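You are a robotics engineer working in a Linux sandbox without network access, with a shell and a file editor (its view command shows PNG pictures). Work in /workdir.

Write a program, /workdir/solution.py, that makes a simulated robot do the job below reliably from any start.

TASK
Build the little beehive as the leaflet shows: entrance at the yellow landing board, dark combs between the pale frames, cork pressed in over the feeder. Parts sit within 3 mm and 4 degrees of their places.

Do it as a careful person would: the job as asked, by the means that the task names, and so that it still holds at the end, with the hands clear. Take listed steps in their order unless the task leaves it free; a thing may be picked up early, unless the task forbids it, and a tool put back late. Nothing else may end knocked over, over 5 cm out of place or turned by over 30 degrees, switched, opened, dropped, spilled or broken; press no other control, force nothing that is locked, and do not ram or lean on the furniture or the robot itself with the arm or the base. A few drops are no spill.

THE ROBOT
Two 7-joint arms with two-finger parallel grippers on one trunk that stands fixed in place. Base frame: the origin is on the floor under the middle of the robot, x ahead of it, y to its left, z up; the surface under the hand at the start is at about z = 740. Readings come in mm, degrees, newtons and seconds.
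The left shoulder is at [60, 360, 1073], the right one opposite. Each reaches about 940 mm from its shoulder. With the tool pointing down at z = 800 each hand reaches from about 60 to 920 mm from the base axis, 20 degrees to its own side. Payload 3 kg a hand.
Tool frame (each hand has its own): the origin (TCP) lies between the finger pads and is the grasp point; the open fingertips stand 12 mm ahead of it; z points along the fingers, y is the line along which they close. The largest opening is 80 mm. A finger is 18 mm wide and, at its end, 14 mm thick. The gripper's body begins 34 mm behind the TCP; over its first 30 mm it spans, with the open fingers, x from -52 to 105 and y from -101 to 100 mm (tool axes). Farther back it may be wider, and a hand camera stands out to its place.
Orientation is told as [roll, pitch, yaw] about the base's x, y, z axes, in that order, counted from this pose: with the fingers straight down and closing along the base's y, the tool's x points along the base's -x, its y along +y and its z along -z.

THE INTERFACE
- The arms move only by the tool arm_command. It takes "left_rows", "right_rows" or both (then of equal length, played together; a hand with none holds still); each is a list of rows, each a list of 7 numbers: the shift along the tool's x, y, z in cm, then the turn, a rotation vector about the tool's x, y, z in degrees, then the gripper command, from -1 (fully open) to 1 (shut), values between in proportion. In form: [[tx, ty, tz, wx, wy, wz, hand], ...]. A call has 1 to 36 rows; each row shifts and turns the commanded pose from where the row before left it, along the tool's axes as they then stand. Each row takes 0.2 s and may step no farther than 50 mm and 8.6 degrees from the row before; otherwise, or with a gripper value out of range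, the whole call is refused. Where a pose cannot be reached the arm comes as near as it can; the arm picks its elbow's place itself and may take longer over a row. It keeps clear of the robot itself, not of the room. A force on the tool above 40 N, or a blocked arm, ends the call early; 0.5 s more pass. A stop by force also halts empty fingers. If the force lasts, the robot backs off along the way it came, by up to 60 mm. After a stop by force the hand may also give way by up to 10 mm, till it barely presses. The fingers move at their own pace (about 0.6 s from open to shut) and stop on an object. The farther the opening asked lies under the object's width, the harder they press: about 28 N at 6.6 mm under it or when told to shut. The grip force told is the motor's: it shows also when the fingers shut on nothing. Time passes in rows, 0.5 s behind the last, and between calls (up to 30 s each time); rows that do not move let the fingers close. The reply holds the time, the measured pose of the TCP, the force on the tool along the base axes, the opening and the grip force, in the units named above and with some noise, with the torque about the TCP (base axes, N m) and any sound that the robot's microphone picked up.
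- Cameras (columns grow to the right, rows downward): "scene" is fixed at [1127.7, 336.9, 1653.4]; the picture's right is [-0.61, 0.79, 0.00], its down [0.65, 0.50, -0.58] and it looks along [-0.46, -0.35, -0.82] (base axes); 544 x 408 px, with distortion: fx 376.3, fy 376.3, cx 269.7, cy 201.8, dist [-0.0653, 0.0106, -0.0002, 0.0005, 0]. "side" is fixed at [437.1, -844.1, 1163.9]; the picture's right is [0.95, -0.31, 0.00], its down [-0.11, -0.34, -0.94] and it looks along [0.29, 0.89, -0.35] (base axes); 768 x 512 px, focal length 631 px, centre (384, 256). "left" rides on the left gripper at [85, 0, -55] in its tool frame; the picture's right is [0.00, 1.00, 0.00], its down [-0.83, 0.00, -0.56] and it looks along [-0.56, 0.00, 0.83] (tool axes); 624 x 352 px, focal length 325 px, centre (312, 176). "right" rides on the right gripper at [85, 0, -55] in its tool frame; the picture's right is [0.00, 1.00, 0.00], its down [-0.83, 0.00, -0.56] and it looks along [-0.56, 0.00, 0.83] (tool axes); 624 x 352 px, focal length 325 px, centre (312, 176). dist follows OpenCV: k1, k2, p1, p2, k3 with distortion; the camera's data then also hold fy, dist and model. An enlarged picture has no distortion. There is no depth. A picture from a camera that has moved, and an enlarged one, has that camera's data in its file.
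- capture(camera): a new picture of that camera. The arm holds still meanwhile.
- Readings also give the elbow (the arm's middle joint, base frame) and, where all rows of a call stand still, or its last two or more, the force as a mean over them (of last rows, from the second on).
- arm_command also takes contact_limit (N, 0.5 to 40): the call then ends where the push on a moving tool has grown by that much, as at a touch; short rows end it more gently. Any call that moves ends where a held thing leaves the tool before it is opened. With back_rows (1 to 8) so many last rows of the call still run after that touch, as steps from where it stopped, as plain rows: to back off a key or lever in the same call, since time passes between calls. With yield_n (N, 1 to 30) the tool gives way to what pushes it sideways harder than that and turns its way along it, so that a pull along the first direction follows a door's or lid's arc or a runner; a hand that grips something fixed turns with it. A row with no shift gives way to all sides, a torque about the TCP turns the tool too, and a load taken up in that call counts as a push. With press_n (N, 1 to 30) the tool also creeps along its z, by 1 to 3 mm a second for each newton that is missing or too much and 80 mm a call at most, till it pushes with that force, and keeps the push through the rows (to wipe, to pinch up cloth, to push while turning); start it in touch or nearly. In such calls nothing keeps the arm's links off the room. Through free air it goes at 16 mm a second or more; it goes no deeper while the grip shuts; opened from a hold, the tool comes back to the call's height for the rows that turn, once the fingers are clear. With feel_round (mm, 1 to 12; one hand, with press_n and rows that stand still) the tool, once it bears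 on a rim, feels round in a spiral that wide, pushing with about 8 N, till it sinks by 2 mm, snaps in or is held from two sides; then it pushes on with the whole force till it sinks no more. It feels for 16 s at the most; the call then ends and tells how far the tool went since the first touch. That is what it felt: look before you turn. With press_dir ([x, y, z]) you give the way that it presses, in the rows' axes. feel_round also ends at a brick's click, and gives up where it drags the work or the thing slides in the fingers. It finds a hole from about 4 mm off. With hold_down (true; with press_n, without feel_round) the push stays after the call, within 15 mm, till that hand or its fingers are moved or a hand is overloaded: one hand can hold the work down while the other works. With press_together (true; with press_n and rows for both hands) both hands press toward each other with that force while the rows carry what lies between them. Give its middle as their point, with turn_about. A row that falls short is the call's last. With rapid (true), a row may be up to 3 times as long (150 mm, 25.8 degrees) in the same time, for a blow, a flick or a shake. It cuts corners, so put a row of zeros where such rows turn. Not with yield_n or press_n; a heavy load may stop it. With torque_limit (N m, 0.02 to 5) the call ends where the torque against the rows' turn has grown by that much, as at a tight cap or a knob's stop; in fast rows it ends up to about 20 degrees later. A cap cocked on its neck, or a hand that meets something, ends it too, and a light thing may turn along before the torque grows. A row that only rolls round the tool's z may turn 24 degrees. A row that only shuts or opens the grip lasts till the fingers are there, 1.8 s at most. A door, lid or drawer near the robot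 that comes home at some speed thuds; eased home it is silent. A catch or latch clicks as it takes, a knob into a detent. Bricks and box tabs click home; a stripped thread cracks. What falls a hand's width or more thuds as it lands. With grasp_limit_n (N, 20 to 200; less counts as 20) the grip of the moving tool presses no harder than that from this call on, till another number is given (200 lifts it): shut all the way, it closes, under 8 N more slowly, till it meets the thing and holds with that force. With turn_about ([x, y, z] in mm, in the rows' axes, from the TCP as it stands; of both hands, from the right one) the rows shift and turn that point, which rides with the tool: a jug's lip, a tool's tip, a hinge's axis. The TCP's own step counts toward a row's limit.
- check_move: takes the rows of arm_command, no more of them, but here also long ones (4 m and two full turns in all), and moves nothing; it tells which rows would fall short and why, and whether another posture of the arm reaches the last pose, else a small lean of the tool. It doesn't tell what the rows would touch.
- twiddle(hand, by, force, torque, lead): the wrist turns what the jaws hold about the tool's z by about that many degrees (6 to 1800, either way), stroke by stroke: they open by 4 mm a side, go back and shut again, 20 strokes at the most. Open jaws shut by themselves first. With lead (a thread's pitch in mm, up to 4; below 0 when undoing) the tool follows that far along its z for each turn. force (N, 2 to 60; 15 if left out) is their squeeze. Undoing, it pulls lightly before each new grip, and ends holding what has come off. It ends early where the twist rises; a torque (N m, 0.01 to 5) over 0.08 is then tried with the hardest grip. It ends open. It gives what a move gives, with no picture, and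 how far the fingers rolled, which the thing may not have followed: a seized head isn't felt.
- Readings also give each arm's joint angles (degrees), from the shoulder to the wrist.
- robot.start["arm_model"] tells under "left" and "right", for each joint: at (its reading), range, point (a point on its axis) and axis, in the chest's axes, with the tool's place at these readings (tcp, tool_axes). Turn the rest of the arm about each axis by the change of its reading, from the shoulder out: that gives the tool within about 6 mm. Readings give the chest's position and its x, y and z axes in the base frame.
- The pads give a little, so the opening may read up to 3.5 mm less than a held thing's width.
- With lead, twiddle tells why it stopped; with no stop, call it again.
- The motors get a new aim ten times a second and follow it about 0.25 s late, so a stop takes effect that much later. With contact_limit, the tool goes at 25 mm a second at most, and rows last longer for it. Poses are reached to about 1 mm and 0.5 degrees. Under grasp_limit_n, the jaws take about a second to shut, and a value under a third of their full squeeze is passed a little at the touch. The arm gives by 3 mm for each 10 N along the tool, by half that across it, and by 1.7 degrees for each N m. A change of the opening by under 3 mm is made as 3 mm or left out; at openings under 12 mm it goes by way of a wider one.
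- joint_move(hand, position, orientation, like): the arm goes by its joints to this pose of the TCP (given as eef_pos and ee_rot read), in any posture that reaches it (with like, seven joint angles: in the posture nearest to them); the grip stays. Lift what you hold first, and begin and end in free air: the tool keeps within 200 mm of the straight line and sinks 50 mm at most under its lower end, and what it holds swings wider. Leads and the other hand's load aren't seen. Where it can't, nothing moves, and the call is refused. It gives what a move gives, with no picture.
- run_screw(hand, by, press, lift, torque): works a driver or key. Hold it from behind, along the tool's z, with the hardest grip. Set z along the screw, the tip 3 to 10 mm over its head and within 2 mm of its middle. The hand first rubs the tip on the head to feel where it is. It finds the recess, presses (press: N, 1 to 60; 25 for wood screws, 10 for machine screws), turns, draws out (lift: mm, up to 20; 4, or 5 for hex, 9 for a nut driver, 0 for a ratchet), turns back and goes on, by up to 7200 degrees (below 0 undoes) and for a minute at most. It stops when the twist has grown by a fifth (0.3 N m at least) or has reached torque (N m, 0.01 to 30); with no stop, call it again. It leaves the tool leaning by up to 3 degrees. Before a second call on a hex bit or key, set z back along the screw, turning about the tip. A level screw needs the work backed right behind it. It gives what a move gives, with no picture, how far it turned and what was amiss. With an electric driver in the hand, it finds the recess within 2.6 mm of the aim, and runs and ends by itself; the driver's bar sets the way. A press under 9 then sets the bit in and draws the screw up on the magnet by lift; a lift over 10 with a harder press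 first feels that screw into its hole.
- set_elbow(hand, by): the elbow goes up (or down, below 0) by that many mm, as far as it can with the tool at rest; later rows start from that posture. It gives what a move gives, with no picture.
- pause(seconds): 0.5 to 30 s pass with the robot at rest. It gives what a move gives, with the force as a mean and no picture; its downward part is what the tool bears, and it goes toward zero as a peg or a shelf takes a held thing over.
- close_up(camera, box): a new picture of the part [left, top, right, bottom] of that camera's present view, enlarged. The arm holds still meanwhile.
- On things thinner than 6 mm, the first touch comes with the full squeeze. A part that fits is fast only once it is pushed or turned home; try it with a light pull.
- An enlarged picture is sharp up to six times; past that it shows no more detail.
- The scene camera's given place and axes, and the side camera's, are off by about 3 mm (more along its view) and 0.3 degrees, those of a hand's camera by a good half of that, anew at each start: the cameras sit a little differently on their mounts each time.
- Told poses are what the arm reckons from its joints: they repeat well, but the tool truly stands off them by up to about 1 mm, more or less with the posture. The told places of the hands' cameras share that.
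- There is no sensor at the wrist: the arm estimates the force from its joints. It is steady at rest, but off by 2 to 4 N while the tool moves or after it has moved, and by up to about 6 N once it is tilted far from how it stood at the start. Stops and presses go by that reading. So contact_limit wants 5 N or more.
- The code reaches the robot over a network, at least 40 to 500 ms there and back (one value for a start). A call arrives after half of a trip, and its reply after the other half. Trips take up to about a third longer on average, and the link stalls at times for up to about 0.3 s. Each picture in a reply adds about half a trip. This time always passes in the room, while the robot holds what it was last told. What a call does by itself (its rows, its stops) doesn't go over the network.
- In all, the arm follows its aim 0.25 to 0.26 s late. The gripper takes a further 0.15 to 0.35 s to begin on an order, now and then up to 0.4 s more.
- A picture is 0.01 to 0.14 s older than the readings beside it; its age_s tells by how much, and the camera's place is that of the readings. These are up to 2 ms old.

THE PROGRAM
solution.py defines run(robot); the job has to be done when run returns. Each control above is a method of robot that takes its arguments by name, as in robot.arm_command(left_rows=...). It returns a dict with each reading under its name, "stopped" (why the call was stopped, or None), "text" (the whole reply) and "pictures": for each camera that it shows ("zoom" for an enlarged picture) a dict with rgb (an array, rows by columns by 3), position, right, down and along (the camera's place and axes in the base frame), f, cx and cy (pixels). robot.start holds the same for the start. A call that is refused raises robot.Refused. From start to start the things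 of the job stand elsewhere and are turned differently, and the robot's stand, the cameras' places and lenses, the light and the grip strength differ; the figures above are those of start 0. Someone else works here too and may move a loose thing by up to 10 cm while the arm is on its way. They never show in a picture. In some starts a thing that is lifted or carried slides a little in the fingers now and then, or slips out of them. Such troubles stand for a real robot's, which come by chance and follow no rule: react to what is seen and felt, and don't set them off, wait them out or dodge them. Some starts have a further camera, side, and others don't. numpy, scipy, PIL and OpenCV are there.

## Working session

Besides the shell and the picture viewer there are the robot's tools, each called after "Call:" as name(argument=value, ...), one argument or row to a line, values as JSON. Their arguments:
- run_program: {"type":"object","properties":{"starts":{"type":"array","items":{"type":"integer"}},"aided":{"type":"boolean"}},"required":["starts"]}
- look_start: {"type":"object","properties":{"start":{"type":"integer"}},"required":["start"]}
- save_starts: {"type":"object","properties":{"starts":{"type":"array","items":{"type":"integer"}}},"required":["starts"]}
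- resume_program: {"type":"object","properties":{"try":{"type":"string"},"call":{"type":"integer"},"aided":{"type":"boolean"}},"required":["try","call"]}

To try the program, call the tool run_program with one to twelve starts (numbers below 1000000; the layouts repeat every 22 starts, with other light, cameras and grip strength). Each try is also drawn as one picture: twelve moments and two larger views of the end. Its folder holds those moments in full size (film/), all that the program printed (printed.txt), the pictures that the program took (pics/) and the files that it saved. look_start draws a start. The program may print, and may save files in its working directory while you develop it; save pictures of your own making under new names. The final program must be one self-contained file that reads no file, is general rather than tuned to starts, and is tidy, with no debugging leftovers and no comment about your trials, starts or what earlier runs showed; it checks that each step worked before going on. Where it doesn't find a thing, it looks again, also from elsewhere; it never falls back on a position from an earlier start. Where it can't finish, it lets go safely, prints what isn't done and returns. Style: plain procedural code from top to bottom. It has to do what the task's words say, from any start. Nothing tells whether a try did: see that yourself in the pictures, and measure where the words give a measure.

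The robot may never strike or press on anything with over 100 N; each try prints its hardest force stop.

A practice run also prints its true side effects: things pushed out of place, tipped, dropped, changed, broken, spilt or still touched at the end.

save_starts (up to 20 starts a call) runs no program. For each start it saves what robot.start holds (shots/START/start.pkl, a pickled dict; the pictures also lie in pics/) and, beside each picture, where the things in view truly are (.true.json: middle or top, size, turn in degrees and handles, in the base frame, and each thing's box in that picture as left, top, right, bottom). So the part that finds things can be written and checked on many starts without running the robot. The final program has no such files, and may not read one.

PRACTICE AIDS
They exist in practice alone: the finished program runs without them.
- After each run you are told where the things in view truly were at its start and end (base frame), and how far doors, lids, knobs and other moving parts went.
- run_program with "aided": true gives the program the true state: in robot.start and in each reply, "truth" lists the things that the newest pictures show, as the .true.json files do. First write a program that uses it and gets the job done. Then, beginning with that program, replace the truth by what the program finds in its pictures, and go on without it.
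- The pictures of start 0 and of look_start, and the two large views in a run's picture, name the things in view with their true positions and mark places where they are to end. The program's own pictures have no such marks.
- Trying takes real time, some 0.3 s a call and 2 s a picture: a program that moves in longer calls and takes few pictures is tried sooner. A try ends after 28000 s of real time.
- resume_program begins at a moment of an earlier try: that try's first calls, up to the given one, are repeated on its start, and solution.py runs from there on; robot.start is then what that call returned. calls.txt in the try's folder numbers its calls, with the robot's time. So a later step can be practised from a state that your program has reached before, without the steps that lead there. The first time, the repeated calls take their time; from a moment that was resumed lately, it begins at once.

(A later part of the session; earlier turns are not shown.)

View /workdir/runs/016_start6/film.png

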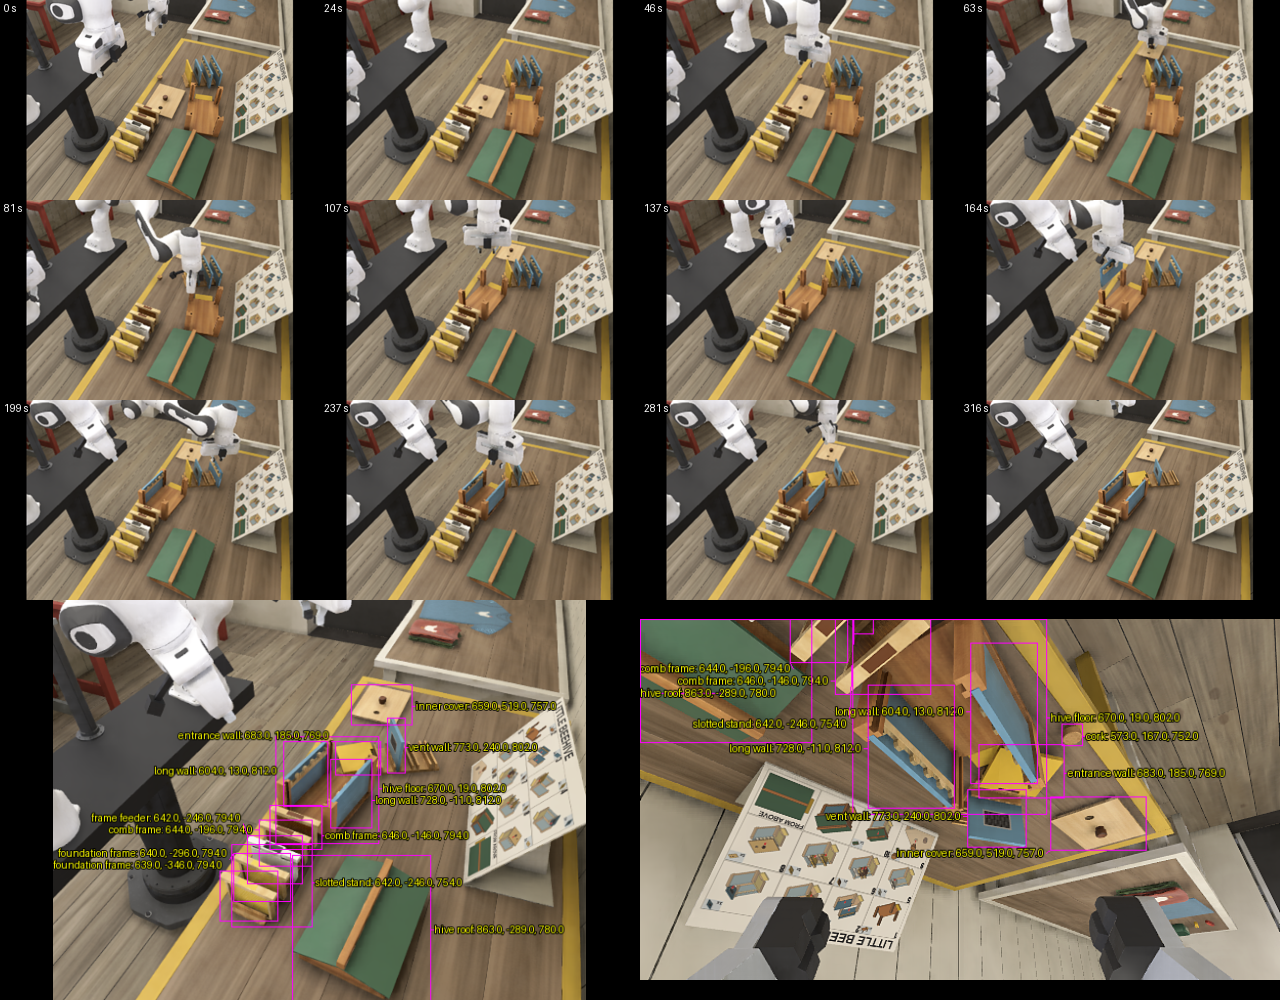

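```bash
cd /workdir && ls; ls exp; cat tile.py; for s in 1 2 3 4 5 6; do echo == $s; grep -E "held|entered|down|seat|Setback|left the" runs/016_start$s/printed.txt | cut -c1-150 | head -70; done | head -230
```

```text
build.sh
cols.py
core.py
dev.py
exp
fit_floor.py
fit_rest.py
fit_u.py
leaf.py
lib0.py
mont.py
mos.py
pics
runs
shots
solution.py
solution_main.py
src
start0
tab.py
tile.py
tsearch.py
v
vt.py
knob.py
import sys,cv2,numpy as np,glob
# tile.py RUN out cols scale id...
run,out,cols,scale=sys.argv[1],sys.argv[2],int(sys.argv[3]),float(sys.argv[4])
ims=[]
for i in sys.argv[5:]:
    f=sorted(glob.glob(f'runs/{run}/pics/{int(i):03d}_*.png'))[0]
    im=cv2.imread(f); im=cv2.resize(im,(int(624*scale),int(352*scale)),interpolation=cv2.INTER_CUBIC)
    cv2.putText(im,f.split('/')[-1][:-4],(5,16),0,0.5,(0,0,255),1); ims.append(im)
while len(ims)%cols: ims.append(np.zeros_like(ims[0]))
cv2.imwrite(f'v/{out}.png',np.vstack([np.hstack(ims[k:k+cols]) for k in range(0,len(ims),cols)]))
== 1
#68 held long wall 2 [  0.13   3.25 -20.12 179.98  -0.49  -0.16] 0.73 each [0.8 0.7]
#71 held long wall 2 [  0.21   2.84 -20.79 179.98  -1.18  -0.12] 0.74 each [0.69 0.76]
#76 held long wall 2 [ -0.28   2.92 -20.24 179.96  -0.89  -0.26] 0.64 each [0.69 0.64]
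#76 entered True [-1.18  1.01 90.94  0.15 -0.5   0.17]
#77 down [-0.93  1.44  0.94  0.15 -0.1   0.17]
#82 seat long wall 2 [-0.25 -0.35 -0.54  0.32  0.19 -0.  ] 0.84
#93 held long wall 1 [  0.35   3.4  -20.14 179.98  -0.33  -0.12] 0.74 each [0.83 0.71]
#96 held long wall 1 [  0.23   3.27 -20.45 179.95  -0.41  -0.16] 0.68 each [0.78 0.63]
#104 held long wall 1 [ -0.22   3.35 -19.91 179.93  -0.47  -0.45] 0.68 each [0.66 0.69]
#104 entered True [-1.11  1.3  90.63  0.23 -0.13  0.63]
#105 down [0.14 1.19 0.45 0.03 0.18 0.63]
#110 seat long wall 1 [ 0.06 -0.84  0.12 -0.64  0.28 -0.14] 0.87
#121 held entrance wall [ -0.16   0.25 -18.78 179.99   0.55 179.9 ] 0.81 each [0.92 0.74]
#124 held entrance wall [  0.03   0.11 -19.3  180.     0.64 179.79] 0.74 each [0.9  0.64]
#130 held entrance wall [  0.41   0.28 -19.03 179.97   0.29 179.65] 0.66 each [0.76 0.61]
#130 entered True [-0.34  0.53 90.63  0.08  0.25  0.09]
#131 down [-0.69  0.08  1.13  0.08  0.05  0.09]
#136 seat entrance wall [-0.09  0.08  0.02  1.08  0.18  0.09] 0.91
#147 held vent wall [  0.53   0.04 -19.17 179.94  -0.13  -0.27] 0.85 each [1.   0.75]
#150 held vent wall [  0.74   0.29 -19.36 179.93   0.11  -0.14] 0.76 each [0.9  0.71]
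#158 held vent wall [  1.31   0.28 -20.13 179.96  -0.16  -0.2 ] 0.72 each [0.71 0.73]
#158 entered True [ 1.11  0.29 91.98  0.26  0.36  0.32]
#159 down [0.92 0.8  2.28 0.16 0.36 0.32]
#164 seat vent wall [-0.17  0.38  0.17 -0.7  -0.04  0.03] 0.99
#176 held feeder [   0.33    0.29    2.61 -179.97   -0.02    0.16] 0.58 each [0.44 0.73]
#179 held feeder [   0.54    0.93    2.54 -179.94    0.41    0.06] 0.66 each [0.53 0.81]
#182 held feeder [   0.01    1.33    2.87 -179.92    0.05    0.09] 0.75 each [0.77 0.71]
#189 held feeder [  -0.26    1.54    2.94 -179.89   -0.27    0.08] 0.77 each [0.8  0.73]
#189 entered True [ 0.38 -0.75  9.68  0.11  0.38 -0.2 ]
#194 seat feeder [-0.16 -0.79  2.   -0.12 -0.27 -0.14] 0.78
#205 held comb 1 [ -1.01   0.04   4.59 179.99   0.03   0.26] 0.58 each [0.31 0.75]
#208 held comb 1 [  -0.15    0.43    2.71 -179.98   -0.27    0.29] 0.61 each [0.43 0.73]
#211 held comb 1 [  -0.04    0.76    2.71 -179.99   -0.57    0.46] 0.62 each [0.32 0.85]
#217 held comb 1 [  -0.12    1.23    2.67 -179.99   -0.02    0.18] 0.87 each [0.94 0.84]
#217 entered True [ 1.13 -1.16  9.93  0.01 -0.29  0.  ]
#222 seat comb 1 [-0.18 -0.37  0.57  0.13 -0.12  0.01] 0.87
#233 held comb 2 [   0.38    0.25    2.7   179.98    0.39 -179.88] 0.55 each [0.41 0.62]
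#236 held comb 2 [   0.49    0.34    2.2   179.97    0.5  -179.92] 0.59 each [0.51 0.63]
#239 held comb 2 [   0.48    0.37    2.8   179.95    1.55 -179.87] 0.58 each [0.3  0.78]
#243 held comb 2 [   0.58    1.13    2.47  179.93    0.66 -179.82] 0.76 each [0.86 0.71]
#243 entered True [ 0.98  0.7  11.28 -0.16  0.95 -0.08]
#248 seat comb 2 [ 0.18  0.87  0.57  0.11  0.27 -0.22] 0.78
#259 held pale frame 1 [   1.25    0.13    2.83  179.98    0.14 -179.81] 0.62 each [0.41 0.76]
#262 held pale frame 1 [   0.73    0.2     2.91  179.99    0.16 -179.7 ] 0.57 each [0.39 0.68]
#265 held pale frame 1 [   0.87    0.92    2.31  179.97    0.74 -179.84] 0.85 each [0.86 0.82]
#269 held pale frame 1 [   1.01    1.17    2.31  179.97    0.56 -179.83] 0.84 each [0.92 0.75]
#269 entered True [ 0.92  0.62 10.89 -0.14  0.15 -0.05]
#274 seat pale frame 1 [ 1.31 -0.42  0.25 -2.64 -0.14  0.14] 0.82
#285 held pale frame 2 [   1.04    0.29    2.23  179.98    0.08 -179.86] 0.52 each [0.27 0.66]
#288 held pale frame 2 [   1.62    0.49    1.37  179.95    0.45 -179.78] 0.57 each [0.41 0.66]
#291 held pale frame 2 [   1.47    1.22    1.35  179.94    0.72 -179.92] 0.75 each [0.9  0.62]
#295 held pale frame 2 [   2.14    1.08    1.16  179.94    0.4  -179.95] 0.77 each [0.96 0.58]
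#295 entered True [-0.22  0.15  9.77 -0.05  0.31 -0.23]
#300 seat pale frame 2 [ 0.33  0.17  0.89 -1.24  0.03  0.18] 0.67
#312 held cover [  0.37  -0.32  24.51 179.81   0.18 -90.06] 0.73 each [0.63 0.8 ]
#315 held cover [  0.49  -0.08  24.15 179.58   0.01 -90.11] 0.68 each [0.55 0.77]
#317 down [ 0.22  0.36  1.27 -0.22  0.1   0.13]
#322 seat cover [1.6  1.08 0.68 0.09 0.01 0.11] 0.84
#333 held cork [  -1.23    0.37   25.89 -179.19   -1.97  -30.01] 0.81 each [0.81 0.  ]
#336 held cork [  -1.34    0.1    26.11 -179.01   -2.3   -30.02] 0.82 each [0.82 0.  ]
#354 seat cork [ 63.63  -0.21   2.3    0.05  -0.14 100.61]
#366 held roof [  -0.17    0.11   78.13 -179.91   -0.08 -179.75] 0.78 each [0.76 0.79]
#369 held roof [   0.04    0.35   78.05 -179.86   -0.01 -179.82] 0.79 each [0.77 0.81]
#374 down [-0.12  0.2   0.1   0.06 -0.18 -0.29]
#379 seat roof [-0.5   0.55  0.02  0.01 -0.03 -0.15] 0.84
== 2
#65 held long wall 2 [   0.77   -3.55  -19.55 -179.98    0.14  179.85] 0.75 each [0.68 0.8 ]
#68 held long wall 2 [   0.54   -3.46  -19.37 -179.99    0.07  179.75] 0.72 each [0.63 0.79]
#73 held long wall 2 [  0.74  -3.73 -19.5  179.99   0.5  179.84] 0.75 each [0.71 0.76]
#73 entered True [-1.52  0.71 90.82  0.28 -0.22 -0.23]
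#74 down [-1.84  0.94  0.32  0.28 -0.22 -0.23]
#79 seat long wall 2 [-0.6   0.14 -0.14  0.45  0.06 -0.  ] 0.90
#90 held long wall 1 [  0.73   2.9  -19.9  179.99  -0.11   0.2 ] 0.68 each [0.45 0.78]
#93 held long wall 1 [  0.86   2.83 -20.06 179.96  -0.57   0.08] 0.68 each [0.6 0.7]
#101 held long wall 1 [  0.74   3.1  -19.95 179.94  -0.38  -0.28] 0.69 each [0.65 0.7 ]
#101 entered True [-1.14  1.49 91.08 -0.26 -0.22  0.34]
#102 down [-0.23  0.7   0.67 -0.16 -0.02  0.34]
#107 seat long wall 1 [-0.14 -0.64 -0.23 -0.77  0.19 -0.05] 0.91
Setback: no way to the entrance wall
    goal = take(robot, side, name, [places["floor"] @ seat for seat in seats])
    raise Setback(f"no way to the {name}")
<run_path>.Setback: no way to the entrance wall
== 3
#64 held long wall 2 [  -0.27   -3.74  -19.52 -180.     -0.05  179.72] 0.68 each [0.44 0.85]
#67 held long wall 2 [ -0.3   -3.51 -19.9  179.99  -0.   179.8 ] 0.75 each [0.52 0.91]
#74 held long wall 2 [ -0.99  -3.63 -20.09 179.95   0.56 179.89] 0.82 each [0.73 0.87]
#74 entered True [-1.18  1.64 90.76 -0.06 -0.48 -0.32]
#75 down [-0.48  2.    0.45  0.04 -0.38 -0.32]
#80 seat long wall 2 [-0.9  -0.44  0.09  0.22  0.02 -0.13] 0.88
#91 held long wall 1 [  0.5    3.41 -20.27 179.97   0.39   0.09] 0.77 each [0.58 0.84]
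#94 held long wall 1 [  0.81   2.99 -20.38 179.92   0.23  -0.11] 0.81 each [0.79 0.82]
#99 held long wall 1 [  0.53   3.01 -20.13 179.88   0.01  -0.08] 0.74 each [0.61 0.79]
#99 entered True [ 0.07 -0.49 90.61  0.16  0.2  -0.09]
#100 down [-0.07  0.21  0.41  0.06  0.2  -0.09]
#105 seat long wall 1 [ 0.02 -0.12  0.09 -0.82 -0.19  0.02] 0.92
#116 held entrance wall [   1.26   -0.28  -19.14 -180.      0.16  179.78] 0.80 each [0.96 0.7 ]
#119 held entrance wall [  1.15  -0.03 -18.62 179.97   0.36 179.79] 0.72 each [0.97 0.58]
#125 held entrance wall [   1.02   -0.24  -18.14 -179.98    0.13  179.8 ] 0.74 each [0.95 0.59]
#125 entered True [ 0.71 -0.52 91.17  0.04  0.19 -0.02]
#126 down [ 0.01 -0.69  0.17 -0.06  0.19 -0.02]
#131 seat entrance wall [-0.08 -0.34  0.62  1.21  0.27  0.04] 0.91
#142 held vent wall [  1.15  -0.05 -19.48 180.     0.36 179.9 ] 0.80 each [0.99 0.67]
#145 held vent wall [  1.17   0.04 -19.72 179.96   0.27 179.78] 0.82 each [1.   0.69]
#150 held vent wall [  1.13  -0.1  -19.06 179.99  -0.27 179.71] 0.76 each [0.86 0.69]
#150 entered True [ 0.15  0.2  91.47 -0.21  0.27  0.03]
#151 down [ 0.29 -0.6   0.97 -0.21  0.27  0.03]
#156 seat vent wall [ 0.11 -0.09 -0.86  0.92  0.07  0.03] 0.96
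Setback: no way to the feeder
    raise Setback(f"no way to the {name}")
<run_path>.Setback: no way to the feeder
== 4
#62 held long wall 1 [   0.8    -2.91  -20.3  -179.99   -0.85  179.82] 0.73 each [0.52 0.85]
#65 held long wall 1 [  0.2   -3.08 -19.91 180.    -0.68 179.71] 0.73 each [0.58 0.82]
#70 held long wall 1 [  1.42  -3.03 -20.48 179.94   1.09 179.83] 0.67 each [0.44 0.81]
#70 entered False [ -2.36   0.84 100.49  -0.28  -2.19  -0.4 ]
#71 down [-2.69  0.58 72.79 -0.08 -1.79 -0.4 ]
#76 seat long wall 1 [-1.06  0.73 -2.28 -3.98 -0.04 -1.12] 0.30
#87 held long wall 2 [  0.62   3.45 -19.59 179.98   0.14   0.15] 0.73 each [0.73 0.73]
#90 held long wall 2 [ -0.06   3.27 -19.6  179.97   0.22   0.13] 0.71 each [0.65 0.73]
#96 held long wall 2 [  1.32   3.14 -19.93 179.93  -0.33   0.12] 0.70 each [0.69 0.72]
#96 entered False [  0.19  41.87 101.47 -24.06   2.73  -0.52]
#97 down [  0.62  41.94  99.91 -23.55   2.89  -0.8 ]
#102 seat long wall 2 [-0.4  -1.86 -3.2   2.49  1.8  -0.91] 0.25
#113 held entrance wall [ -0.27   0.36   2.08 179.99  -0.3    0.18] 0.76 each [0.89 0.67]
#116 held entrance wall [   0.01    0.37    2.12 -179.97   -0.31    0.03] 0.76 each [0.89 0.68]
#124 held entrance wall [   0.18    0.35    2.1  -179.97   -0.52    0.04] 0.59 each [0.71 0.48]
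#124 entered True [ 0.88 -0.23 90.61 -0.11  0.5   0.08]
#125 down [ 0.87  0.65 40.01  0.19  0.8  -0.12]
#130 seat entrance wall [ 0.44 -0.23 -0.19 -0.64  0.31 -0.17] 0.76
#141 held vent wall [  1.1    0.47 -19.35 179.99  -0.34  -0.08] 0.71 each [0.49 0.88]
#144 held vent wall [   0.03    0.4   -19.33 -179.99   -0.4    -0.09] 0.75 each [0.72 0.76]
#151 held vent wall [  -0.39    0.43  -18.41 -179.96    0.12    0.04] 0.58 each [0.36 0.73]
#151 entered False [-12.93   1.44 104.96   3.34   0.4    4.11]
#152 down [-13.36   0.84 104.65   3.63   0.61   4.31]
#157 seat vent wall [-0.3   1.72 -1.75 -2.1   0.67  2.12] 0.37
#169 held feeder [   0.96    0.44    2.64  179.98    0.08 -179.96] 0.69 each [0.67 0.7 ]
#172 held feeder [  1.     0.47   2.58 179.98   0.05 179.99] 0.60 each [0.65 0.56]
#175 held feeder [   1.22    0.43    1.1   179.97   -1.48 -179.99] 0.21 each [0.12 0.31]
#177 held feeder [  1.66   0.4    1.   179.98  -1.19 179.95] 0.19 each [0.09 0.3 ]
#177 entered False [-0.15  0.59 52.71 -0.03  0.15  0.  ]
#182 seat feeder [-3.1  -0.67  4.73 -0.89 -0.12 -3.28] 0.16
#193 held comb 1 [   0.05    0.25    2.87 -179.97   -0.29   -0.04] 0.70 each [0.7  0.71]
#196 held comb 1 [  -0.32    0.55    2.16 -179.94   -0.65   -0.  ] 0.67 each [0.66 0.67]
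#199 held comb 1 [  -0.31    0.6     2.5  -179.93    4.32   -0.06] 0.56 each [0.63 0.49]
#201 held comb 1 [  -0.4     0.63    2.48 -179.92    4.35   -0.07] 0.55 each [0.63 0.48]
#201 entered False [-0.15 -0.29 77.42 -0.24 -5.03 -0.02]
#206 seat comb 1 [-2.68  0.56  2.63  4.07 -3.36  0.48] 0.29
#217 held comb 2 [  -0.2    -0.43    3.37 -179.99    0.62    0.26] 0.78 each [0.79 0.79]
#220 held comb 2 [  -0.94   -0.61    3.45 -179.97    0.28    0.12] 0.83 each [0.91 0.79]
#223 held comb 2 [  -0.54   -0.41    4.05 -179.96    0.1     0.18] 0.70 each [0.91 0.56]
#230 held comb 2 [  -0.71   -0.02    3.5  -179.97   -0.05    0.17] 0.76 each [0.96 0.6 ]
#230 entered True [ 1.07 -0.06 10.52 -0.17  0.26 -0.01]
#235 seat comb 2 [ 9.07  0.71  4.69 -2.95  5.26 -0.44] 0.80
#246 held pale frame 1 [  -0.27    0.18    2.18 -179.98   -0.32   -0.13] 0.74 each [0.77 0.72]
#249 held pale frame 1 [   0.28    0.49    1.59 -179.91    0.01   -0.42] 0.70 each [0.7  0.69]
#252 held pale frame 1 [   0.29    0.45    1.68 -179.91   -0.25   -0.36] 0.19 each [0.13 0.24]
#254 held pale frame 1 [ -12.31    0.39   -3.69 -179.81  -11.48   -0.49] 0.27 each [0.09 0.38]
#254 entered False [ 0.68 -0.75 41.36 -0.13 -0.61 -0.28]
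#259 seat pale frame 1 [-1.94 -0.19 -3.73 -4.3  -0.32 -1.36] 0.36
  #267 t446.3 r n7 [ 621.6 -308.9  976.8   -0.2   -0.3    2.8] err [-0.2 -0.3  3.2  0.2 -0.3 -0.3] F [ 1.6  2.3 -2. ] w 0.0 stopped in row 6 (right ha
Setback: the pale frame 2 slipped out of the fingers
#280 held pale frame 2 [  2.44  -0.4    5.87 179.99  -0.24   0.16] 0.83 each [0.92 0.77]
#283 held pale frame 2 [  2.53  -0.73   5.72 179.97  -0.32   0.07] 0.74 each [0.89 0.66]
#286 held pale frame 2 [  2.7   -0.3    6.31 179.97   0.37  -0.03] 0.77 each [0.87 0.7 ]
#290 held pale frame 2 [  2.31  -0.32   5.33 179.97   0.    -0.  ] 0.73 each [0.89 0.59]
#290 entered True [ 1.39  0.27  9.84 -0.25  0.71  0.19]
#295 seat pale frame 2 [ 8.39  0.85  4.79 -2.39  5.31  0.46] 0.79
#307 held cover [  3.99  -0.34  23.08 175.83  -0.36 -90.32] 0.61 each [0.36 0.74]
#310 held cover [  4.07  -0.07  23.72 175.49  -0.54 -90.54] 0.67 each [0.52 0.76]
#313 down [ 0.72 -0.43  8.53 -0.41 -0.09 -0.22]
#318 seat cover [ 0.89 -0.1   5.55 -3.57  0.1  -0.28] 0.80
#329 held cork [ -1.01   0.32  25.83 178.1    0.76 119.99] 0.74 each [0.74 0.  ]
#332 held cork [ -1.24   0.23  25.29 177.98   1.14 119.97] 0.86 each [0.86 0.  ]
#350 seat cork [ 64.     0.     1.5    0.02  -0.01 101.81]
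#362 held roof [ -0.21   0.29  76.83 179.6    0.06   0.18] 0.78 each [0.63 0.82]
#365 held roof [ -0.21   0.39  76.61 179.74   0.19   0.34] 0.84 each [0.72 0.85]
#367 down [ 0.31 -1.73  7.48 -0.97 -0.21 -0.24]
#372 seat roof [-0.15 -2.12  5.   -3.56 -0.19  0.09] 0.83
== 5
#62 held long wall 2 [   0.42   -3.29  -20.09  179.98    0.37 -179.57] 0.60 each [0.49 0.68]
#65 held long wall 2 [   0.46   -3.01  -20.2   179.96    0.46 -179.57] 0.65 each [0.48 0.76]
#71 held long wall 2 [   0.52   -3.11  -20.11  179.94   -0.09 -179.73] 0.70 each [0.52 0.85]
#71 entered True [-0.68  1.25 90.92  0.03  0.57 -0.24]
#72 down [-1.41  1.75  0.01  0.03  0.37 -0.24]
#77 seat long wall 2 [-0.49  0.14 -0.23  0.05 -0.05 -0.12] 0.86
#88 held long wall 1 [ -0.23   3.78 -19.54 179.98  -0.08   0.13] 0.77 each [0.74 0.78]
#91 held long wall 1 [ -0.03   4.01 -19.72 179.95  -0.07   0.15] 0.71 each [0.67 0.74]
#96 held long wall 1 [ -0.01   3.93 -19.77 179.93   0.19   0.12] 0.68 each [0.51 0.76]
#96 entered True [ 0.75  0.18 91.07 -0.09 -0.38 -0.03]
#97 down [ 0.16 -0.18  0.37  0.01 -0.38 -0.03]
#102 seat long wall 1 [ 0.29 -0.58  0.03 -0.69 -0.07  0.06] 0.87
#113 held entrance wall [   0.69    0.46  -18.87 -179.94   -0.39    0.04] 0.76 each [0.95 0.64]
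#116 held entrance wall [   1.02    0.33  -18.87 -179.94   -0.38   -0.05] 0.71 each [0.95 0.57]
#121 held entrance wall [   0.79    0.43  -18.53 -179.96   -0.62   -0.02] 0.73 each [0.93 0.61]
#121 entered True [-0.76  0.18 91.02  0.02  0.49 -0.27]
#122 down [-0.53  0.24  0.32  0.12  0.49 -0.27]
#127 seat entrance wall [-0.28  0.11 -0.01 -1.02  0.03 -0.18] 0.91
#138 held vent wall [  1.45   0.46 -18.34 179.96  -0.57   0.05] 0.79 each [0.96 0.69]
#141 held vent wall [  1.33   0.3  -18.94 179.97  -0.61  -0.11] 0.81 each [1.   0.68]
#149 held vent wall [   1.15    0.3   -18.09 -179.99    0.05   -0.11] 0.84 each [0.97 0.74]
#149 entered True [-1.24  0.2  90.86 -0.09 -0.65  0.25]
#150 down [-1.8   0.26  0.85  0.01 -0.45  0.36]
#155 seat vent wall [ 0.43  0.23 -0.06 -0.79  0.23 -0.17] 1.00
#167 held feeder [  -0.47   -0.29    2.79  179.95    0.04 -179.93] 0.74 each [0.7  0.77]
#170 held feeder [  -0.11   -0.17    3.11  179.9     0.09 -179.84] 0.75 each [0.69 0.8 ]
#173 held feeder [  -0.02   -0.15    2.63  179.9     0.24 -179.84] 0.76 each [0.75 0.79]
#179 held feeder [  -0.37   -0.06    2.64  179.9     0.27 -179.77] 0.82 each [0.79 0.84]
#179 entered True [ 0.87  0.97  9.39 -0.11 -0.07 -0.23]
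#184 seat feeder [-0.8   0.93  1.79 -0.4   0.16  0.12] 0.85
#195 held comb 1 [ -0.04  -0.42   2.33 179.98  -0.49  -0.01] 0.81 each [0.66 0.89]
#198 held comb 1 [ -0.2    0.11   1.66 179.97  -0.6    0.02] 0.79 each [0.65 0.88]
#201 held comb 1 [  0.06  -0.09   1.55 179.96  -0.43   0.01] 0.87 each [0.82 0.91]
#207 held comb 1 [  0.35   0.07   1.07 179.95  -0.63  -0.02] 0.92 each [0.93 0.9 ]
#207 entered True [ 1.53 -1.28 10.53  0.15  0.13 -0.8 ]
#212 seat comb 1 [-0.34 -0.74  0.96  0.76 -0.35 -0.3 ] 0.92
#223 held comb 2 [  -0.34   -0.01    2.5  -179.92   -0.26    0.07] 0.86 each [0.79 0.9 ]
#226 held comb 2 [  -0.34    0.1     1.59 -179.91   -0.33    0.13] 0.79 each [0.76 0.81]
#229 held comb 2 [  -0.16   -0.02    1.85 -179.88   -0.33    0.09] 0.91 each [0.9  0.92]
#234 held comb 2 [  -0.66   -0.41    2.33 -179.87   -0.82    0.26] 0.79 each [0.8  0.79]
#234 entered True [-0.09 -0.36 10.4   0.02  0.41 -0.25]
#239 seat comb 2 [-0.21 -0.09  1.45  0.38 -0.14 -0.36] 0.87
#250 held pale frame 1 [   0.6    -0.15    2.21 -179.94   -0.2     0.16] 0.84 each [0.82 0.85]
#253 held pale frame 1 [   0.54   -0.01    2.09 -179.94   -0.27    0.13] 0.81 each [0.79 0.83]
#256 held pale frame 1 [   0.26   -0.34    2.66 -179.94   -0.78    0.2 ] 0.82 each [0.87 0.78]
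#261 held pale frame 1 [   0.53   -0.28    2.45 -179.94   -0.23    0.28] 0.86 each [0.91 0.81]
#261 entered True [ 2.63 -1.75 11.12 -0.13 -0.57  1.85]
#266 seat pale frame 1 [-0.27  0.61  0.02  2.59  0.08  0.18] 0.79
#277 held pale frame 2 [  -0.1    -0.16    2.01 -179.97   -0.18    0.  ] 0.76 each [0.82 0.72]
#280 held pale frame 2 [   0.06    0.01    2.1  -179.92   -0.23   -0.08] 0.73 each [0.74 0.73]
```

```bash
cd /workdir && cat exp/knob.py; for r in 014_start0 014_start23 015_start0 015_start23; do echo == $r; cut -c1-170 runs/$r/printed.txt | grep -v "^  #" | head -50; done
```

```text
def truth(robot, name):
    r = note(robot.capture(camera="left"))
    t = r["truth"]
    if isinstance(t, dict): t = sum([v for v in t.values() if isinstance(v, list)], [])
    for o in t:
        if name in o.get("name", ""): return o
    print(t)

def run(robot):
    for side in SIGN:
        hands[side] = {"mount": np.zeros(6), "grip": -1.0, "holds": None}
    note(robot.start)
    for hand in hands.values():
        hand["aim"] = hand["tool"]
    global trace
    trace = lambda *a: None
    stand_back(robot, "right")
    h = hands["left"]
    travel(robot, "left", pose((640, 0, 950), yaw=-80) @ DOWN)
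    o = truth(robot, "cover"); print(o)
    for k in range(36):
        z = (25, 27, 30)[k % 3]
        o = truth(robot, "cover")
        x, y, _ = o["centre"]
        T = pose((x + np.random.uniform(-1, 1), y + np.random.uniform(-1, 1), 740 + z), yaw=-82 + np.random.uniform(-4, 4)) @ DOWN
        h["grip"] = 1 - 42 / 40
        move(robot, "left", shift(z=40) @ T)
        move(robot, "left", T, step=8, contact_limit=12)
        h["grip"] = 1.0
        r = note(robot.arm_command(left_rows=[[0, 0, 0, 0, 0, 0, 1]]))
        if r["stopped"]: h["aim"] = h["tool"]
        msg = f"k{k} z{z} w{h['opening']} F{h['force']} {'STOP' if r['stopped'] else ''}"
        ok1 = move(robot, "left", shift(z=28) @ T, step=8, rest=0); z1 = h["tool"][2, 3]
        ok2 = ok1 and move(robot, "left", shift(z=150) @ T)
        o = truth(robot, "cover")
        print(msg, ok1, ok2, "tool", h["tool"][2, 3], "w", h["opening"], "hold z", round(h["tool"][2, 3] - o["centre"][2] + 17, 1), o["centre"])
        d = o["centre"][2] - 757
        if d > 1:
            move(robot, "left", shift(z=-max(0, d - 10)) @ h["aim"])
            move(robot, "left", shift(z=-min(d, 10)) @ h["aim"], step=3, contact_limit=6)
        set_opening(robot, "left", 42)
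        move(robot, "left", raised(h["aim"], 830))
== 014_start0
{'name': 'inner cover', 'centre': [644.0, 11.0, 757.0], 'size': [214.0, 154.0, 34.0], 'yaw': -82.0, 'tilt': 0, 'foot_top_z': [740.0, 774.0]}
k0 z25 w25.8 F[-2.1 -1.   0.1]  True True tool 915.0 w 25.8 hold z 25.0 [644.0, 11.0, 907.0]
k1 z27 w25.5 F[-2.2 -0.3  0.8]  True True tool 917.2 w 25.5 hold z 27.2 [644.0, 11.0, 907.0]
k2 z30 w25.5 F[-2.7 -0.4  2.9]  True True tool 920.0 w 25.5 hold z 30.0 [643.0, 11.0, 907.0]
k3 z25 w26.0 F[-0.7 -2.3 -0.7]  True True tool 915.9 w 26.0 hold z 24.9 [643.0, 11.0, 908.0]
k4 z27 w25.5 F[-1.8 -0.9  2.1]  True True tool 917.6 w 25.5 hold z 27.6 [642.0, 11.0, 907.0]
k5 z30 w25.5 F[-1.6 -0.3  0.9]  True True tool 919.4 w 25.5 hold z 29.4 [642.0, 12.0, 907.0]
k6 z25 w26.0 F[-0.7  0.1  1.1]  True True tool 915.1 w 26.0 hold z 25.1 [641.0, 11.0, 907.0]
k7 z27 w25.5 F[-1.3  0.4  0.5]  True True tool 916.8 w 25.5 hold z 26.8 [640.0, 11.0, 907.0]
k8 z30 w25.5 F[-1.9 -1.5  1. ]  True True tool 919.6 w 25.5 hold z 30.6 [639.0, 11.0, 906.0]
k9 z25 w26.0 F[-2.4 -0.1  1.6]  True True tool 914.9 w 26.0 hold z 24.9 [637.0, 11.0, 907.0]
k10 z27 w25.5 F[ 0.1 -0.3  0.4]  True True tool 916.9 w 25.5 hold z 26.9 [639.0, 11.0, 907.0]
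k11 z30 w25.5 F[-2.7 -0.5  2.1]  True True tool 919.9 w 25.5 hold z 32.9 [638.0, 11.0, 904.0]
k12 z25 w26.0 F[-2.1 -0.9  0.5]  True True tool 914.5 w 26.0 hold z 24.5 [637.0, 11.0, 907.0]
k13 z27 w25.8 F[-1.5 -0.8 -0.1]  True True tool 916.6 w 25.8 hold z 26.6 [637.0, 11.0, 907.0]
k14 z30 w25.5 F[-1.  -0.7  0.6]  True True tool 919.5 w 25.5 hold z 31.5 [638.0, 11.0, 905.0]
k15 z25 w25.8 F[-2.7 -1.2  0.9]  True True tool 914.4 w 25.8 hold z 24.4 [637.0, 10.0, 907.0]
k16 z27 w26.0 F[-1.6 -0.8  1.1]  True True tool 916.0 w 26.0 hold z 26.0 [638.0, 10.0, 907.0]
k17 z30 w25.5 F[-0.4  0.7 -0.2]  True True tool 919.6 w 25.5 hold z 29.6 [637.0, 11.0, 907.0]
k18 z25 w26.0 F[-0.6 -1.4  0.2]  True True tool 914.5 w 26.0 hold z 24.5 [639.0, 10.0, 907.0]
k19 z27 w25.8 F[-2.7 -0.4  2. ]  True True tool 916.2 w 25.8 hold z 26.2 [638.0, 9.0, 907.0]
k20 z30 w25.5 F[-2.2 -0.1 -0.1]  True True tool 919.2 w 25.5 hold z 29.2 [637.0, 10.0, 907.0]
k21 z25 w26.0 F[-2.3 -1.2  1.2]  True True tool 914.6 w 26.0 hold z 24.6 [637.0, 10.0, 907.0]
k22 z27 w26.0 F[-2.7 -0.2  0.2]  True True tool 916.6 w 26.0 hold z 26.6 [637.0, 10.0, 907.0]
k23 z30 w25.5 F[-1.   0.7  0.7]  True True tool 919.4 w 25.5 hold z 29.4 [636.0, 10.0, 907.0]
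k24 z25 w26.0 F[-1.3 -0.6  0.3]  True True tool 914.1 w 26.0 hold z 24.1 [636.0, 9.0, 907.0]
k25 z27 w26.0 F[-0.8 -1.6 -0.7]  True True tool 916.3 w 26.0 hold z 26.3 [634.0, 9.0, 907.0]
k26 z30 w25.5 F[-1.  -0.4 -0.1]  True True tool 919.5 w 25.5 hold z 29.5 [634.0, 10.0, 907.0]
k27 z25 w25.8 F[-1.9 -1.6  0.9]  True True tool 915.3 w 25.8 hold z 25.3 [635.0, 9.0, 907.0]
k28 z27 w25.5 F[-1.9 -0.5  1.7]  True True tool 917.1 w 25.5 hold z 27.1 [636.0, 9.0, 907.0]
k29 z30 w25.5 F[-0.5 -0.7 -0.2]  True True tool 920.4 w 25.5 hold z 29.4 [636.0, 9.0, 908.0]
k30 z25 w25.8 F[-1.5 -0.8  1.5]  True True tool 915.1 w 25.8 hold z 25.1 [636.0, 9.0, 907.0]
k31 z27 w25.8 F[-3.9 -0.1  3.5]  True True tool 916.7 w 25.8 hold z 26.7 [636.0, 9.0, 907.0]
k32 z30 w25.5 F[-1.3 -1.6 -1.2]  True True tool 920.0 w 25.5 hold z 30.0 [636.0, 10.0, 907.0]
k33 z25 w26.0 F[-2.7 -0.7  2.7]  True True tool 914.4 w 26.0 hold z 24.4 [636.0, 10.0, 907.0]
k34 z27 w25.5 F[-0.2 -0.9  0.3]  True True tool 916.9 w 25.5 hold z 26.9 [635.0, 9.0, 907.0]
k35 z30 w25.5 F[-2.3 -0.4  0.6]  True True tool 920.0 w 25.5 hold z 30.0 [635.0, 10.0, 907.0]
== 014_start23
{'name': 'inner cover', 'centre': [635.0, -11.0, 757.0], 'size': [214.0, 154.0, 34.0], 'yaw': -94.0, 'tilt': 0, 'foot_top_z': [740.0, 774.0]}
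k0 z25 w25.8 F[ 0.4 -1.3 -0.9]  True True tool 914.9 w 25.8 hold z 25.9 [634.0, -11.0, 906.0]
k1 z27 w25.2 F[-1.4 -1.7  0.8]  False False tool 795.0 w 0.0 hold z 55.0 [635.0, -11.0, 757.0]
k2 z30 w25.5 F[-0.5 -0.2  0.1]  True True tool 919.7 w 25.5 hold z 29.7 [635.0, -11.0, 907.0]
k3 z25 w25.8 F[-0.6 -0.9  1. ]  True True tool 914.4 w 25.8 hold z 24.4 [636.0, -11.0, 907.0]
k4 z27 w25.2 F[ 0.  -0.6  0.7]  True True tool 916.9 w 25.2 hold z 26.9 [636.0, -11.0, 907.0]
k5 z30 w25.2 F[-0.1 -1.  -0.1]  True True tool 920.0 w 25.2 hold z 30.0 [636.0, -11.0, 907.0]
k6 z25 w25.8 F[-2.  -0.9  0.2]  True True tool 914.8 w 25.8 hold z 24.8 [635.0, -11.0, 907.0]
k7 z27 w25.8 F[-0.1 -1.   0.5]  True True tool 916.7 w 25.8 hold z 26.7 [636.0, -12.0, 907.0]
k8 z30 w25.2 F[-0.5 -0.7 -0.1]  True True tool 919.7 w 25.2 hold z 29.7 [636.0, -11.0, 907.0]
k9 z25 w25.8 F[-2.4 -0.3  3.2]  True True tool 914.9 w 25.8 hold z 24.9 [637.0, -11.0, 907.0]
k10 z27 w25.2 F[-0.5 -0.6  0.6]  True True tool 916.8 w 25.2 hold z 26.8 [636.0, -11.0, 907.0]
k11 z30 w25.2 F[-0.7 -1.   2. ]  True True tool 919.0 w 25.2 hold z 29.0 [637.0, -12.0, 907.0]
k12 z25 w25.8 F[-3.6  1.7  8.6]  True True tool 914.1 w 25.8 hold z 24.1 [639.0, -12.0, 907.0]
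k13 z27 w25.8 F[-2.3 -1.6 -0.3]  True True tool 916.5 w 25.8 hold z 25.5 [639.0, -12.0, 908.0]
k14 z30 w25.5 F[-1.   0.5  0.5]  True True tool 918.9 w 25.5 hold z 28.9 [638.0, -12.0, 907.0]
k15 z25 w25.8 F[-2.2  1.1 -0.2]  True True tool 914.3 w 25.8 hold z 24.3 [638.0, -12.0, 907.0]
k16 z27 w26.0 F[-2.3 -0.7  0.1]  True False tool 915.6 w 14.6 hold z 175.6 [641.0, -13.0, 757.0]
k17 z30 w25.2 F[-1.9 -0.7  0.6]  True True tool 920.1 w 25.2 hold z 30.1 [641.0, -13.0, 907.0]
k18 z25 w25.8 F[-4.   1.3  4.3]  True True tool 915.1 w 25.8 hold z 25.1 [640.0, -13.0, 907.0]
k19 z27 w25.5 F[-2.8 -0.4 -0.2]  True True tool 917.1 w 25.2 hold z 27.1 [640.0, -13.0, 907.0]
k20 z30 w25.5 F[-1.1 -0.6  0.3]  True True tool 920.1 w 25.2 hold z 35.1 [640.0, -13.0, 902.0]
k21 z25 w25.8 F[ 0.1 -0.7 -0.9]  True True tool 915.1 w 25.8 hold z 25.1 [641.0, -13.0, 907.0]
k22 z27 w25.2 F[-3.1 -0.2  0.4]  True True tool 917.0 w 25.2 hold z 27.0 [641.0, -13.0, 907.0]
k23 z30 w25.5 F[-0.7  0.3  1.2]  False False tool 798.3 w 0.0 hold z 58.3 [641.0, -13.0, 757.0]
k24 z25 w25.8 F[-1.7 -1.   0.6]  True True tool 914.7 w 25.8 hold z 24.7 [642.0, -13.0, 907.0]
k25 z27 w25.2 F[-0.9 -0.1  0.5]  True True tool 916.7 w 25.2 hold z 26.7 [641.0, -13.0, 907.0]
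k26 z30 w25.5 F[-0.4  0.4 -0.3]  True True tool 920.4 w 25.5 hold z 30.4 [642.0, -13.0, 907.0]
k27 z25 w25.8 F[ 0.1 -0.9  1.3]  True True tool 915.4 w 25.8 hold z 25.4 [643.0, -13.0, 907.0]
k28 z27 w25.2 F[-1.9  0.   2.1]  True True tool 916.9 w 25.2 hold z 34.9 [643.0, -12.0, 899.0]
k29 z30 w25.2 F[ 1.2 -1.1 -1.6]  True True tool 920.4 w 25.2 hold z 30.4 [644.0, -13.0, 907.0]
k30 z25 w25.8 F[-1.2 -0.3  1.1]  True True tool 914.8 w 25.8 hold z 25.8 [643.0, -13.0, 906.0]
k31 z27 w25.2 F[-1.4 -1.7  1.8]  True True tool 917.2 w 25.2 hold z 27.2 [644.0, -13.0, 907.0]
k32 z30 w25.5 F[-0.4  0.7 -0.7]  True True tool 920.1 w 25.5 hold z 30.1 [645.0, -13.0, 907.0]
k33 z25 w25.8 F[-1.3 -0.2  1.1]  True True tool 915.4 w 25.8 hold z 25.4 [645.0, -13.0, 907.0]
k34 z27 w25.2 F[-1.3 -0.4 -0.1]  True True tool 917.3 w 25.2 hold z 27.3 [646.0, -14.0, 907.0]
k35 z30 w25.5 F[-1.   0.1  0.1]  True True tool 920.2 w 25.5 hold z 30.2 [646.0, -14.0, 907.0]
== 015_start0
#3 find roof [ 829.83 -303.47  740.      0.      0.     89.88] 0.81
#3 find feeder [ 625.75 -292.58  839.     -0.06    0.     -5.39] 0.65
#3 find comb 1 [ 633.82 -192.62  839.      0.21   -0.    175.45] 0.99
#3 find comb 2 [ 629.74 -243.12  839.      0.03   -0.    175.54] 0.82
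#3 find pale frame 1 [ 617.63 -392.06  839.     -0.     -0.    175.2 ] 0.81
#3 find pale frame 2 [ 621.69 -342.27  839.      0.01   -0.    175.32] 0.72
#6 find cover [644.91  12.78 739.99  -0.     0.   -82.26] 0.83
#6 find floor [844.24  -7.8  739.95   0.     0.   -96.21] 0.71
#6 find long wall 1 [779.11 346.86 854.99   0.09   0.   114.8 ] 0.66
#6 find long wall 2 [731.72 326.93 854.99   0.03   0.   114.75] 0.63
#6 find entrance wall [638.89 283.31 854.97  -0.21   0.   114.32] 0.81
#6 find vent wall [685.6  304.93 854.97   0.04  -0.   -65.68] 0.92
#6 find cork [704.86 164.02 740.    -0.    -0.   143.98] 0.74
#12 confirm cover [644.43  11.47 739.97  -0.     0.   -83.1 ] 0.58 0.99 [644.91  12.78 739.99  -0.     0.   -82.26]
#12 calibrate left cover [644.89  11.11 739.99   0.    -0.   -82.38] [ 0.14  1.96 -4.28  0.04  0.05  0.02] [0.95 0.87 0.98]
#14 confirm cover [644.53  10.85 739.99   0.    -0.   -82.38] 0.96 0.89 [644.89  11.11 740.     0.     0.   -82.38]
#16 confirm cover [643.99  11.38 739.97  -0.     0.   -82.33] 0.66 0.88 [644.53  10.85 739.99   0.    -0.   -82.38]
#26 confirm floor [844.87  -8.54 739.89   0.     0.01 -96.45] 0.88 0.92 [844.24  -7.8  740.     0.     0.   -96.21]
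#28 confirm floor [843.68  -8.4  739.88   0.     0.01 -96.18] 0.14 0.46 [844.87  -8.54 739.89   0.     0.01 -96.45]
#30 confirm floor [842.02  -8.49 740.    -0.    -0.   -95.31] 0.16 0.39 [844.87  -8.54 740.     0.     0.   -96.45]
#30 find floor [849.65  74.65 739.93   0.01   0.   -95.35] 0.82
#32 confirm floor [849.5   74.76 739.87   0.     0.01 -95.27] 0.89 0.93 [849.65  74.65 740.     0.     0.   -95.35]
#34 confirm floor [849.66  74.5  739.83   0.     0.01 -95.3 ] 0.89 0.87 [849.5   74.76 739.87   0.     0.01 -95.27]
#47 confirm floor [666.97 -29.99 739.94   0.     0.   -99.9 ] 0.83 0.87 [ 664.66  -29.37  740.      0.      0.   -100.1 ]
#47 calibrate left floor [ 666.85  -29.87  739.98    0.01    0.01 -100.17] [ 1.32  2.1  -4.98  0.05 -0.19  0.13] [0.88 0.83 0.88 0.84]
#56 confirm floor [667.25 -30.96 740.01   0.02   0.01 -99.95] 0.82 0.99 [ 666.85  -29.87  739.98    0.01    0.01 -100.17]
#56 calibrate right floor [ 667.19  -30.41  739.97    0.01    0.01 -100.21] [ 1.33  0.74 -0.08  0.11 -0.15  0.23] [0.85 0.86 0.92 0.83]
#59 confirm long wall 2 [732.99 328.44 855.03   0.15   0.   114.54] 0.91 0.97 [731.72 326.93 855.     0.     0.   114.75]
#61 confirm long wall 2 [733.31 328.52 855.04   0.1   -0.   114.54] 0.80 0.96 [732.99 328.44 855.03   0.15   0.   114.54]
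   truth long wall 2 [-0.1 -0.8 -0.3] long wall -100.0 0
   truth long wall 2 [-0.1 -0.8 -0.3] long wall -100.0 0
#68 hive right [ 666.71  -30.42  740.02    0.01    0.02 -100.23] 0.86
#68 hive left [ 666.78  -29.43  739.87    0.03    0.01 -100.31] 0.93
#68 held long wall 2 [   0.53    3.74  -20.3  -179.99   -0.49    0.23] 0.67 [   0.53    3.74  -20.3  -179.99   -0.49    0.23] 0.67 each [0.68 0.66]
   truth long wall 2 [ 0.2 -0.6  0. ] long wall -100.0 0
   truth long wall 2 [ 0.2 -0.6  0. ] long wall -100.0 0
#71 hive right [ 666.77  -30.35  739.96    0.03    0.01 -100.21] 0.84
#71 hive left [ 667.03  -29.2   739.75    0.04    0.   -100.39] 0.92
#71 held long wall 2 [  0.82   3.51 -20.4  179.99  -0.48   0.2 ] 0.64 [  0.83   3.51 -20.4  179.99  -0.48   0.2 ] 0.64 each [0.71 0.6 ]
   truth long wall 2 [-0.9 -0.1 -0.6] long wall -100.0 1
   truth long wall 2 [-0.9 -0.1 -0.6] long wall -100.0 1
#77 hive right [ 665.5   -30.35  739.83    0.02    0.   -100.18] 0.84
#77 hive left [ 665.51  -28.92  739.44    0.03   -0.01 -100.48] 0.95
#77 held long wall 2 [  0.49   3.7  -19.8  179.96  -0.18   0.08] 0.56 [  0.48   3.7  -19.79 179.96  -0.19   0.08] 0.57 each [0.74 0.49]
#77 entered True [-0.11  0.61 91.08  0.14 -0.3   0.2 ]
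#78 down [ 0.6   1.2   0.68  0.14 -0.2   0.2 ]
#83 hive right [ 667.11  -29.94  739.75    0.02    0.01 -100.24] 0.83
#83 hive left [ 667.16  -29.5   739.77    0.06    0.03 -100.26] 0.87
#83 seat long wall 2 [ 0.63 -0.55  0.65  0.18  0.06  0.01] 0.86
#85 confirm long wall 1 [780.63 350.23 855.03  -0.1    0.   114.53] 0.92 1.00 [779.11 346.86 855.     0.     0.   114.8 ]
== 015_start23
#3 find roof [ 856.3  -268.22  739.98    0.     -0.     87.32] 0.83
#3 find feeder [ 635.89 -336.53  839.     -0.11    0.     -3.49] 0.68
#3 find comb 1 [ 639.54 -286.87  839.     -0.03    0.01   -3.94] 0.74
#3 find comb 2 [ 642.7  -236.54  839.     -0.01   -0.    176.21] 0.74
#3 find pale frame 1 [ 632.8  -385.87  839.01   -0.07    0.     -3.65] 0.78
#3 find pale frame 2 [ 629.56 -435.75  839.     -0.09    0.01   -3.74] 0.82
#6 find cover [635.25 -10.53 740.    -0.    -0.   -94.37] 0.90
#6 find floor [ 848.72   12.37  739.96   -0.     -0.   -105.62] 0.84
#6 find long wall 1 [845.9  355.02 854.96  -0.11   0.   113.72] 0.72
#6 find long wall 2 [798.51 334.05 854.96  -0.22   0.   113.83] 0.70
#6 find entrance wall [703.74 292.26 855.     0.2    0.   113.74] 0.85
#6 find vent wall [751.28 313.16 855.    -0.08   0.01 113.7 ] 0.95
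#6 find cork [626.86 196.75 740.     0.    -0.   -48.2 ] 0.82
#12 confirm cover [634.45 -10.32 739.94  -0.    -0.   -94.42] 0.95 0.99 [635.25 -10.53 740.    -0.    -0.   -94.37]
#12 calibrate left cover [634.55 -11.18 740.    -0.    -0.   -94.43] [-0.48  0.31 -0.51  0.09 -0.06  0.01] [0.96 0.94 0.96]
#14 confirm cover [634.48 -11.22 740.01  -0.    -0.   -94.5 ] 0.91 0.99 [634.55 -11.18 740.     0.     0.   -94.43]
#16 confirm cover [635.31 -11.4  739.98  -0.01  -0.01 -94.45] 0.73 0.92 [634.48 -11.22 740.01  -0.    -0.   -94.5 ]
#26 confirm floor [ 848.97   11.28  739.94   -0.01   -0.01 -105.64] 0.94 0.98 [ 848.72   12.37  740.      0.      0.   -105.62]
#28 confirm floor [ 849.35   11.22  739.92   -0.01   -0.02 -105.71] 0.92 0.97 [ 848.97   11.28  739.94   -0.01   -0.01 -105.64]
#41 confirm floor [ 663.65   -0.02  740.01   -0.      0.   -100.05] 0.86 0.52 [ 663.98    0.18  740.      0.      0.   -100.3 ]
#41 calibrate left floor [ 663.48    0.13  739.97   -0.01   -0.01 -100.32] [ 0.17 -0.4  -0.99 -0.04 -0.21  0.15] [0.85 0.82 0.92 0.86]
#50 confirm floor [664.85   0.07 739.91  -0.01  -0.01 -99.91] 0.81 0.94 [ 663.48    0.13  739.97   -0.01   -0.01 -100.32]
#50 calibrate right floor [ 663.67    0.52  739.98   -0.01    0.   -100.02] [ 0.48 -0.6  -1.04  0.   -0.02  0.1 ] [0.84 0.84 0.85 0.81]
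#53 confirm long wall 2 [799.41 333.87 855.08  -0.04   0.01 113.58] 0.93 0.96 [798.51 334.05 855.     0.     0.   113.83]
#55 confirm long wall 2 [799.45 334.   855.11   0.55   0.02 113.5 ] 0.90 0.93 [799.41 333.87 855.08  -0.04   0.01 113.58]
   truth long wall 2 [ 0.1 -0.6 -0.3] long wall -100.0 0
   truth long wall 2 [ 0.1 -0.6 -0.3] long wall -100.0 0
#62 hive right [ 663.17    0.52  739.62   -0.03    0.02 -100.08] 0.78
#62 hive left [ 663.51    0.25  739.49   -0.03    0.01 -100.53] 0.95
#62 held long wall 2 [  0.1    3.7  -19.96 179.98  -0.5    0.12] 0.65 [ -0.67   3.61 -19.45 179.98  -0.72   0.1 ] 0.67 each [0.82 0.58]
   truth long wall 2 [-0.1 -0.3 -0.3] long wall -100.0 1
   truth long wall 2 [-0.1 -0.3 -0.3] long wall -100.0 1
#65 hive right [ 663.35    0.69  739.39   -0.04    0.02 -100.04] 0.80
#65 hive left [ 664.07    0.76  739.28   -0.04   -0.   -100.57] 0.93
#65 held long wall 2 [ -0.01   3.4  -19.99 179.97  -0.51   0.04] 0.55 [ -0.01   3.4  -20.   179.97  -0.5    0.04] 0.54 each [0.81 0.44]
   truth long wall 2 [-0.9 -0.9 -0.6] long wall -100.0 1
   truth long wall 2 [-0.9 -0.9 -0.6] long wall -100.0 1
#72 hive right [ 662.32    0.14  739.2    -0.05   -0.01 -100.21] 0.80
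#72 hive left [ 663.24    0.9   738.98   -0.04   -0.03 -100.84] 0.95
#72 held long wall 2 [  0.05   3.71 -19.86 179.92  -0.31   0.02] 0.52 [ -3.78   3.4  -17.55 179.95   1.31   0.25] 0.51 each [0.82 0.39]
#72 entered True [ 0.79  0.55 90.91  0.16 -0.16  0.41]
#73 down [2.06 0.34 1.11 0.16 0.24 0.41]
#78 hive right [ 663.11    0.13  739.14   -0.05    0.   -100.15] 0.80
#78 hive left [ 663.85   -0.01  739.15   -0.03    0.02 -100.57] 0.89
#78 seat long wall 2 [ 0.85 -0.68  0.78  0.12  0.03  0.07] 0.90
#80 confirm long wall 1 [846.6  354.77 855.04   0.     0.01 113.54] 0.92 0.95 [845.9  355.02 855.     0.     0.   113.72]
#82 confirm long wall 1 [846.96 354.82 855.1    0.42   0.03 113.54] 0.87 0.95 [846.6  354.77 855.04   0.     0.01 113.54]
   truth long wall 1 [ 0.7 -0.4  0.3] long wall 79.0 1
   truth long wall 1 [ 0.7 -0.4  0.3] long wall 79.0 1
#89 hive right [ 663.11    0.23  739.15   -0.04    0.03 -100.15] 0.80
```

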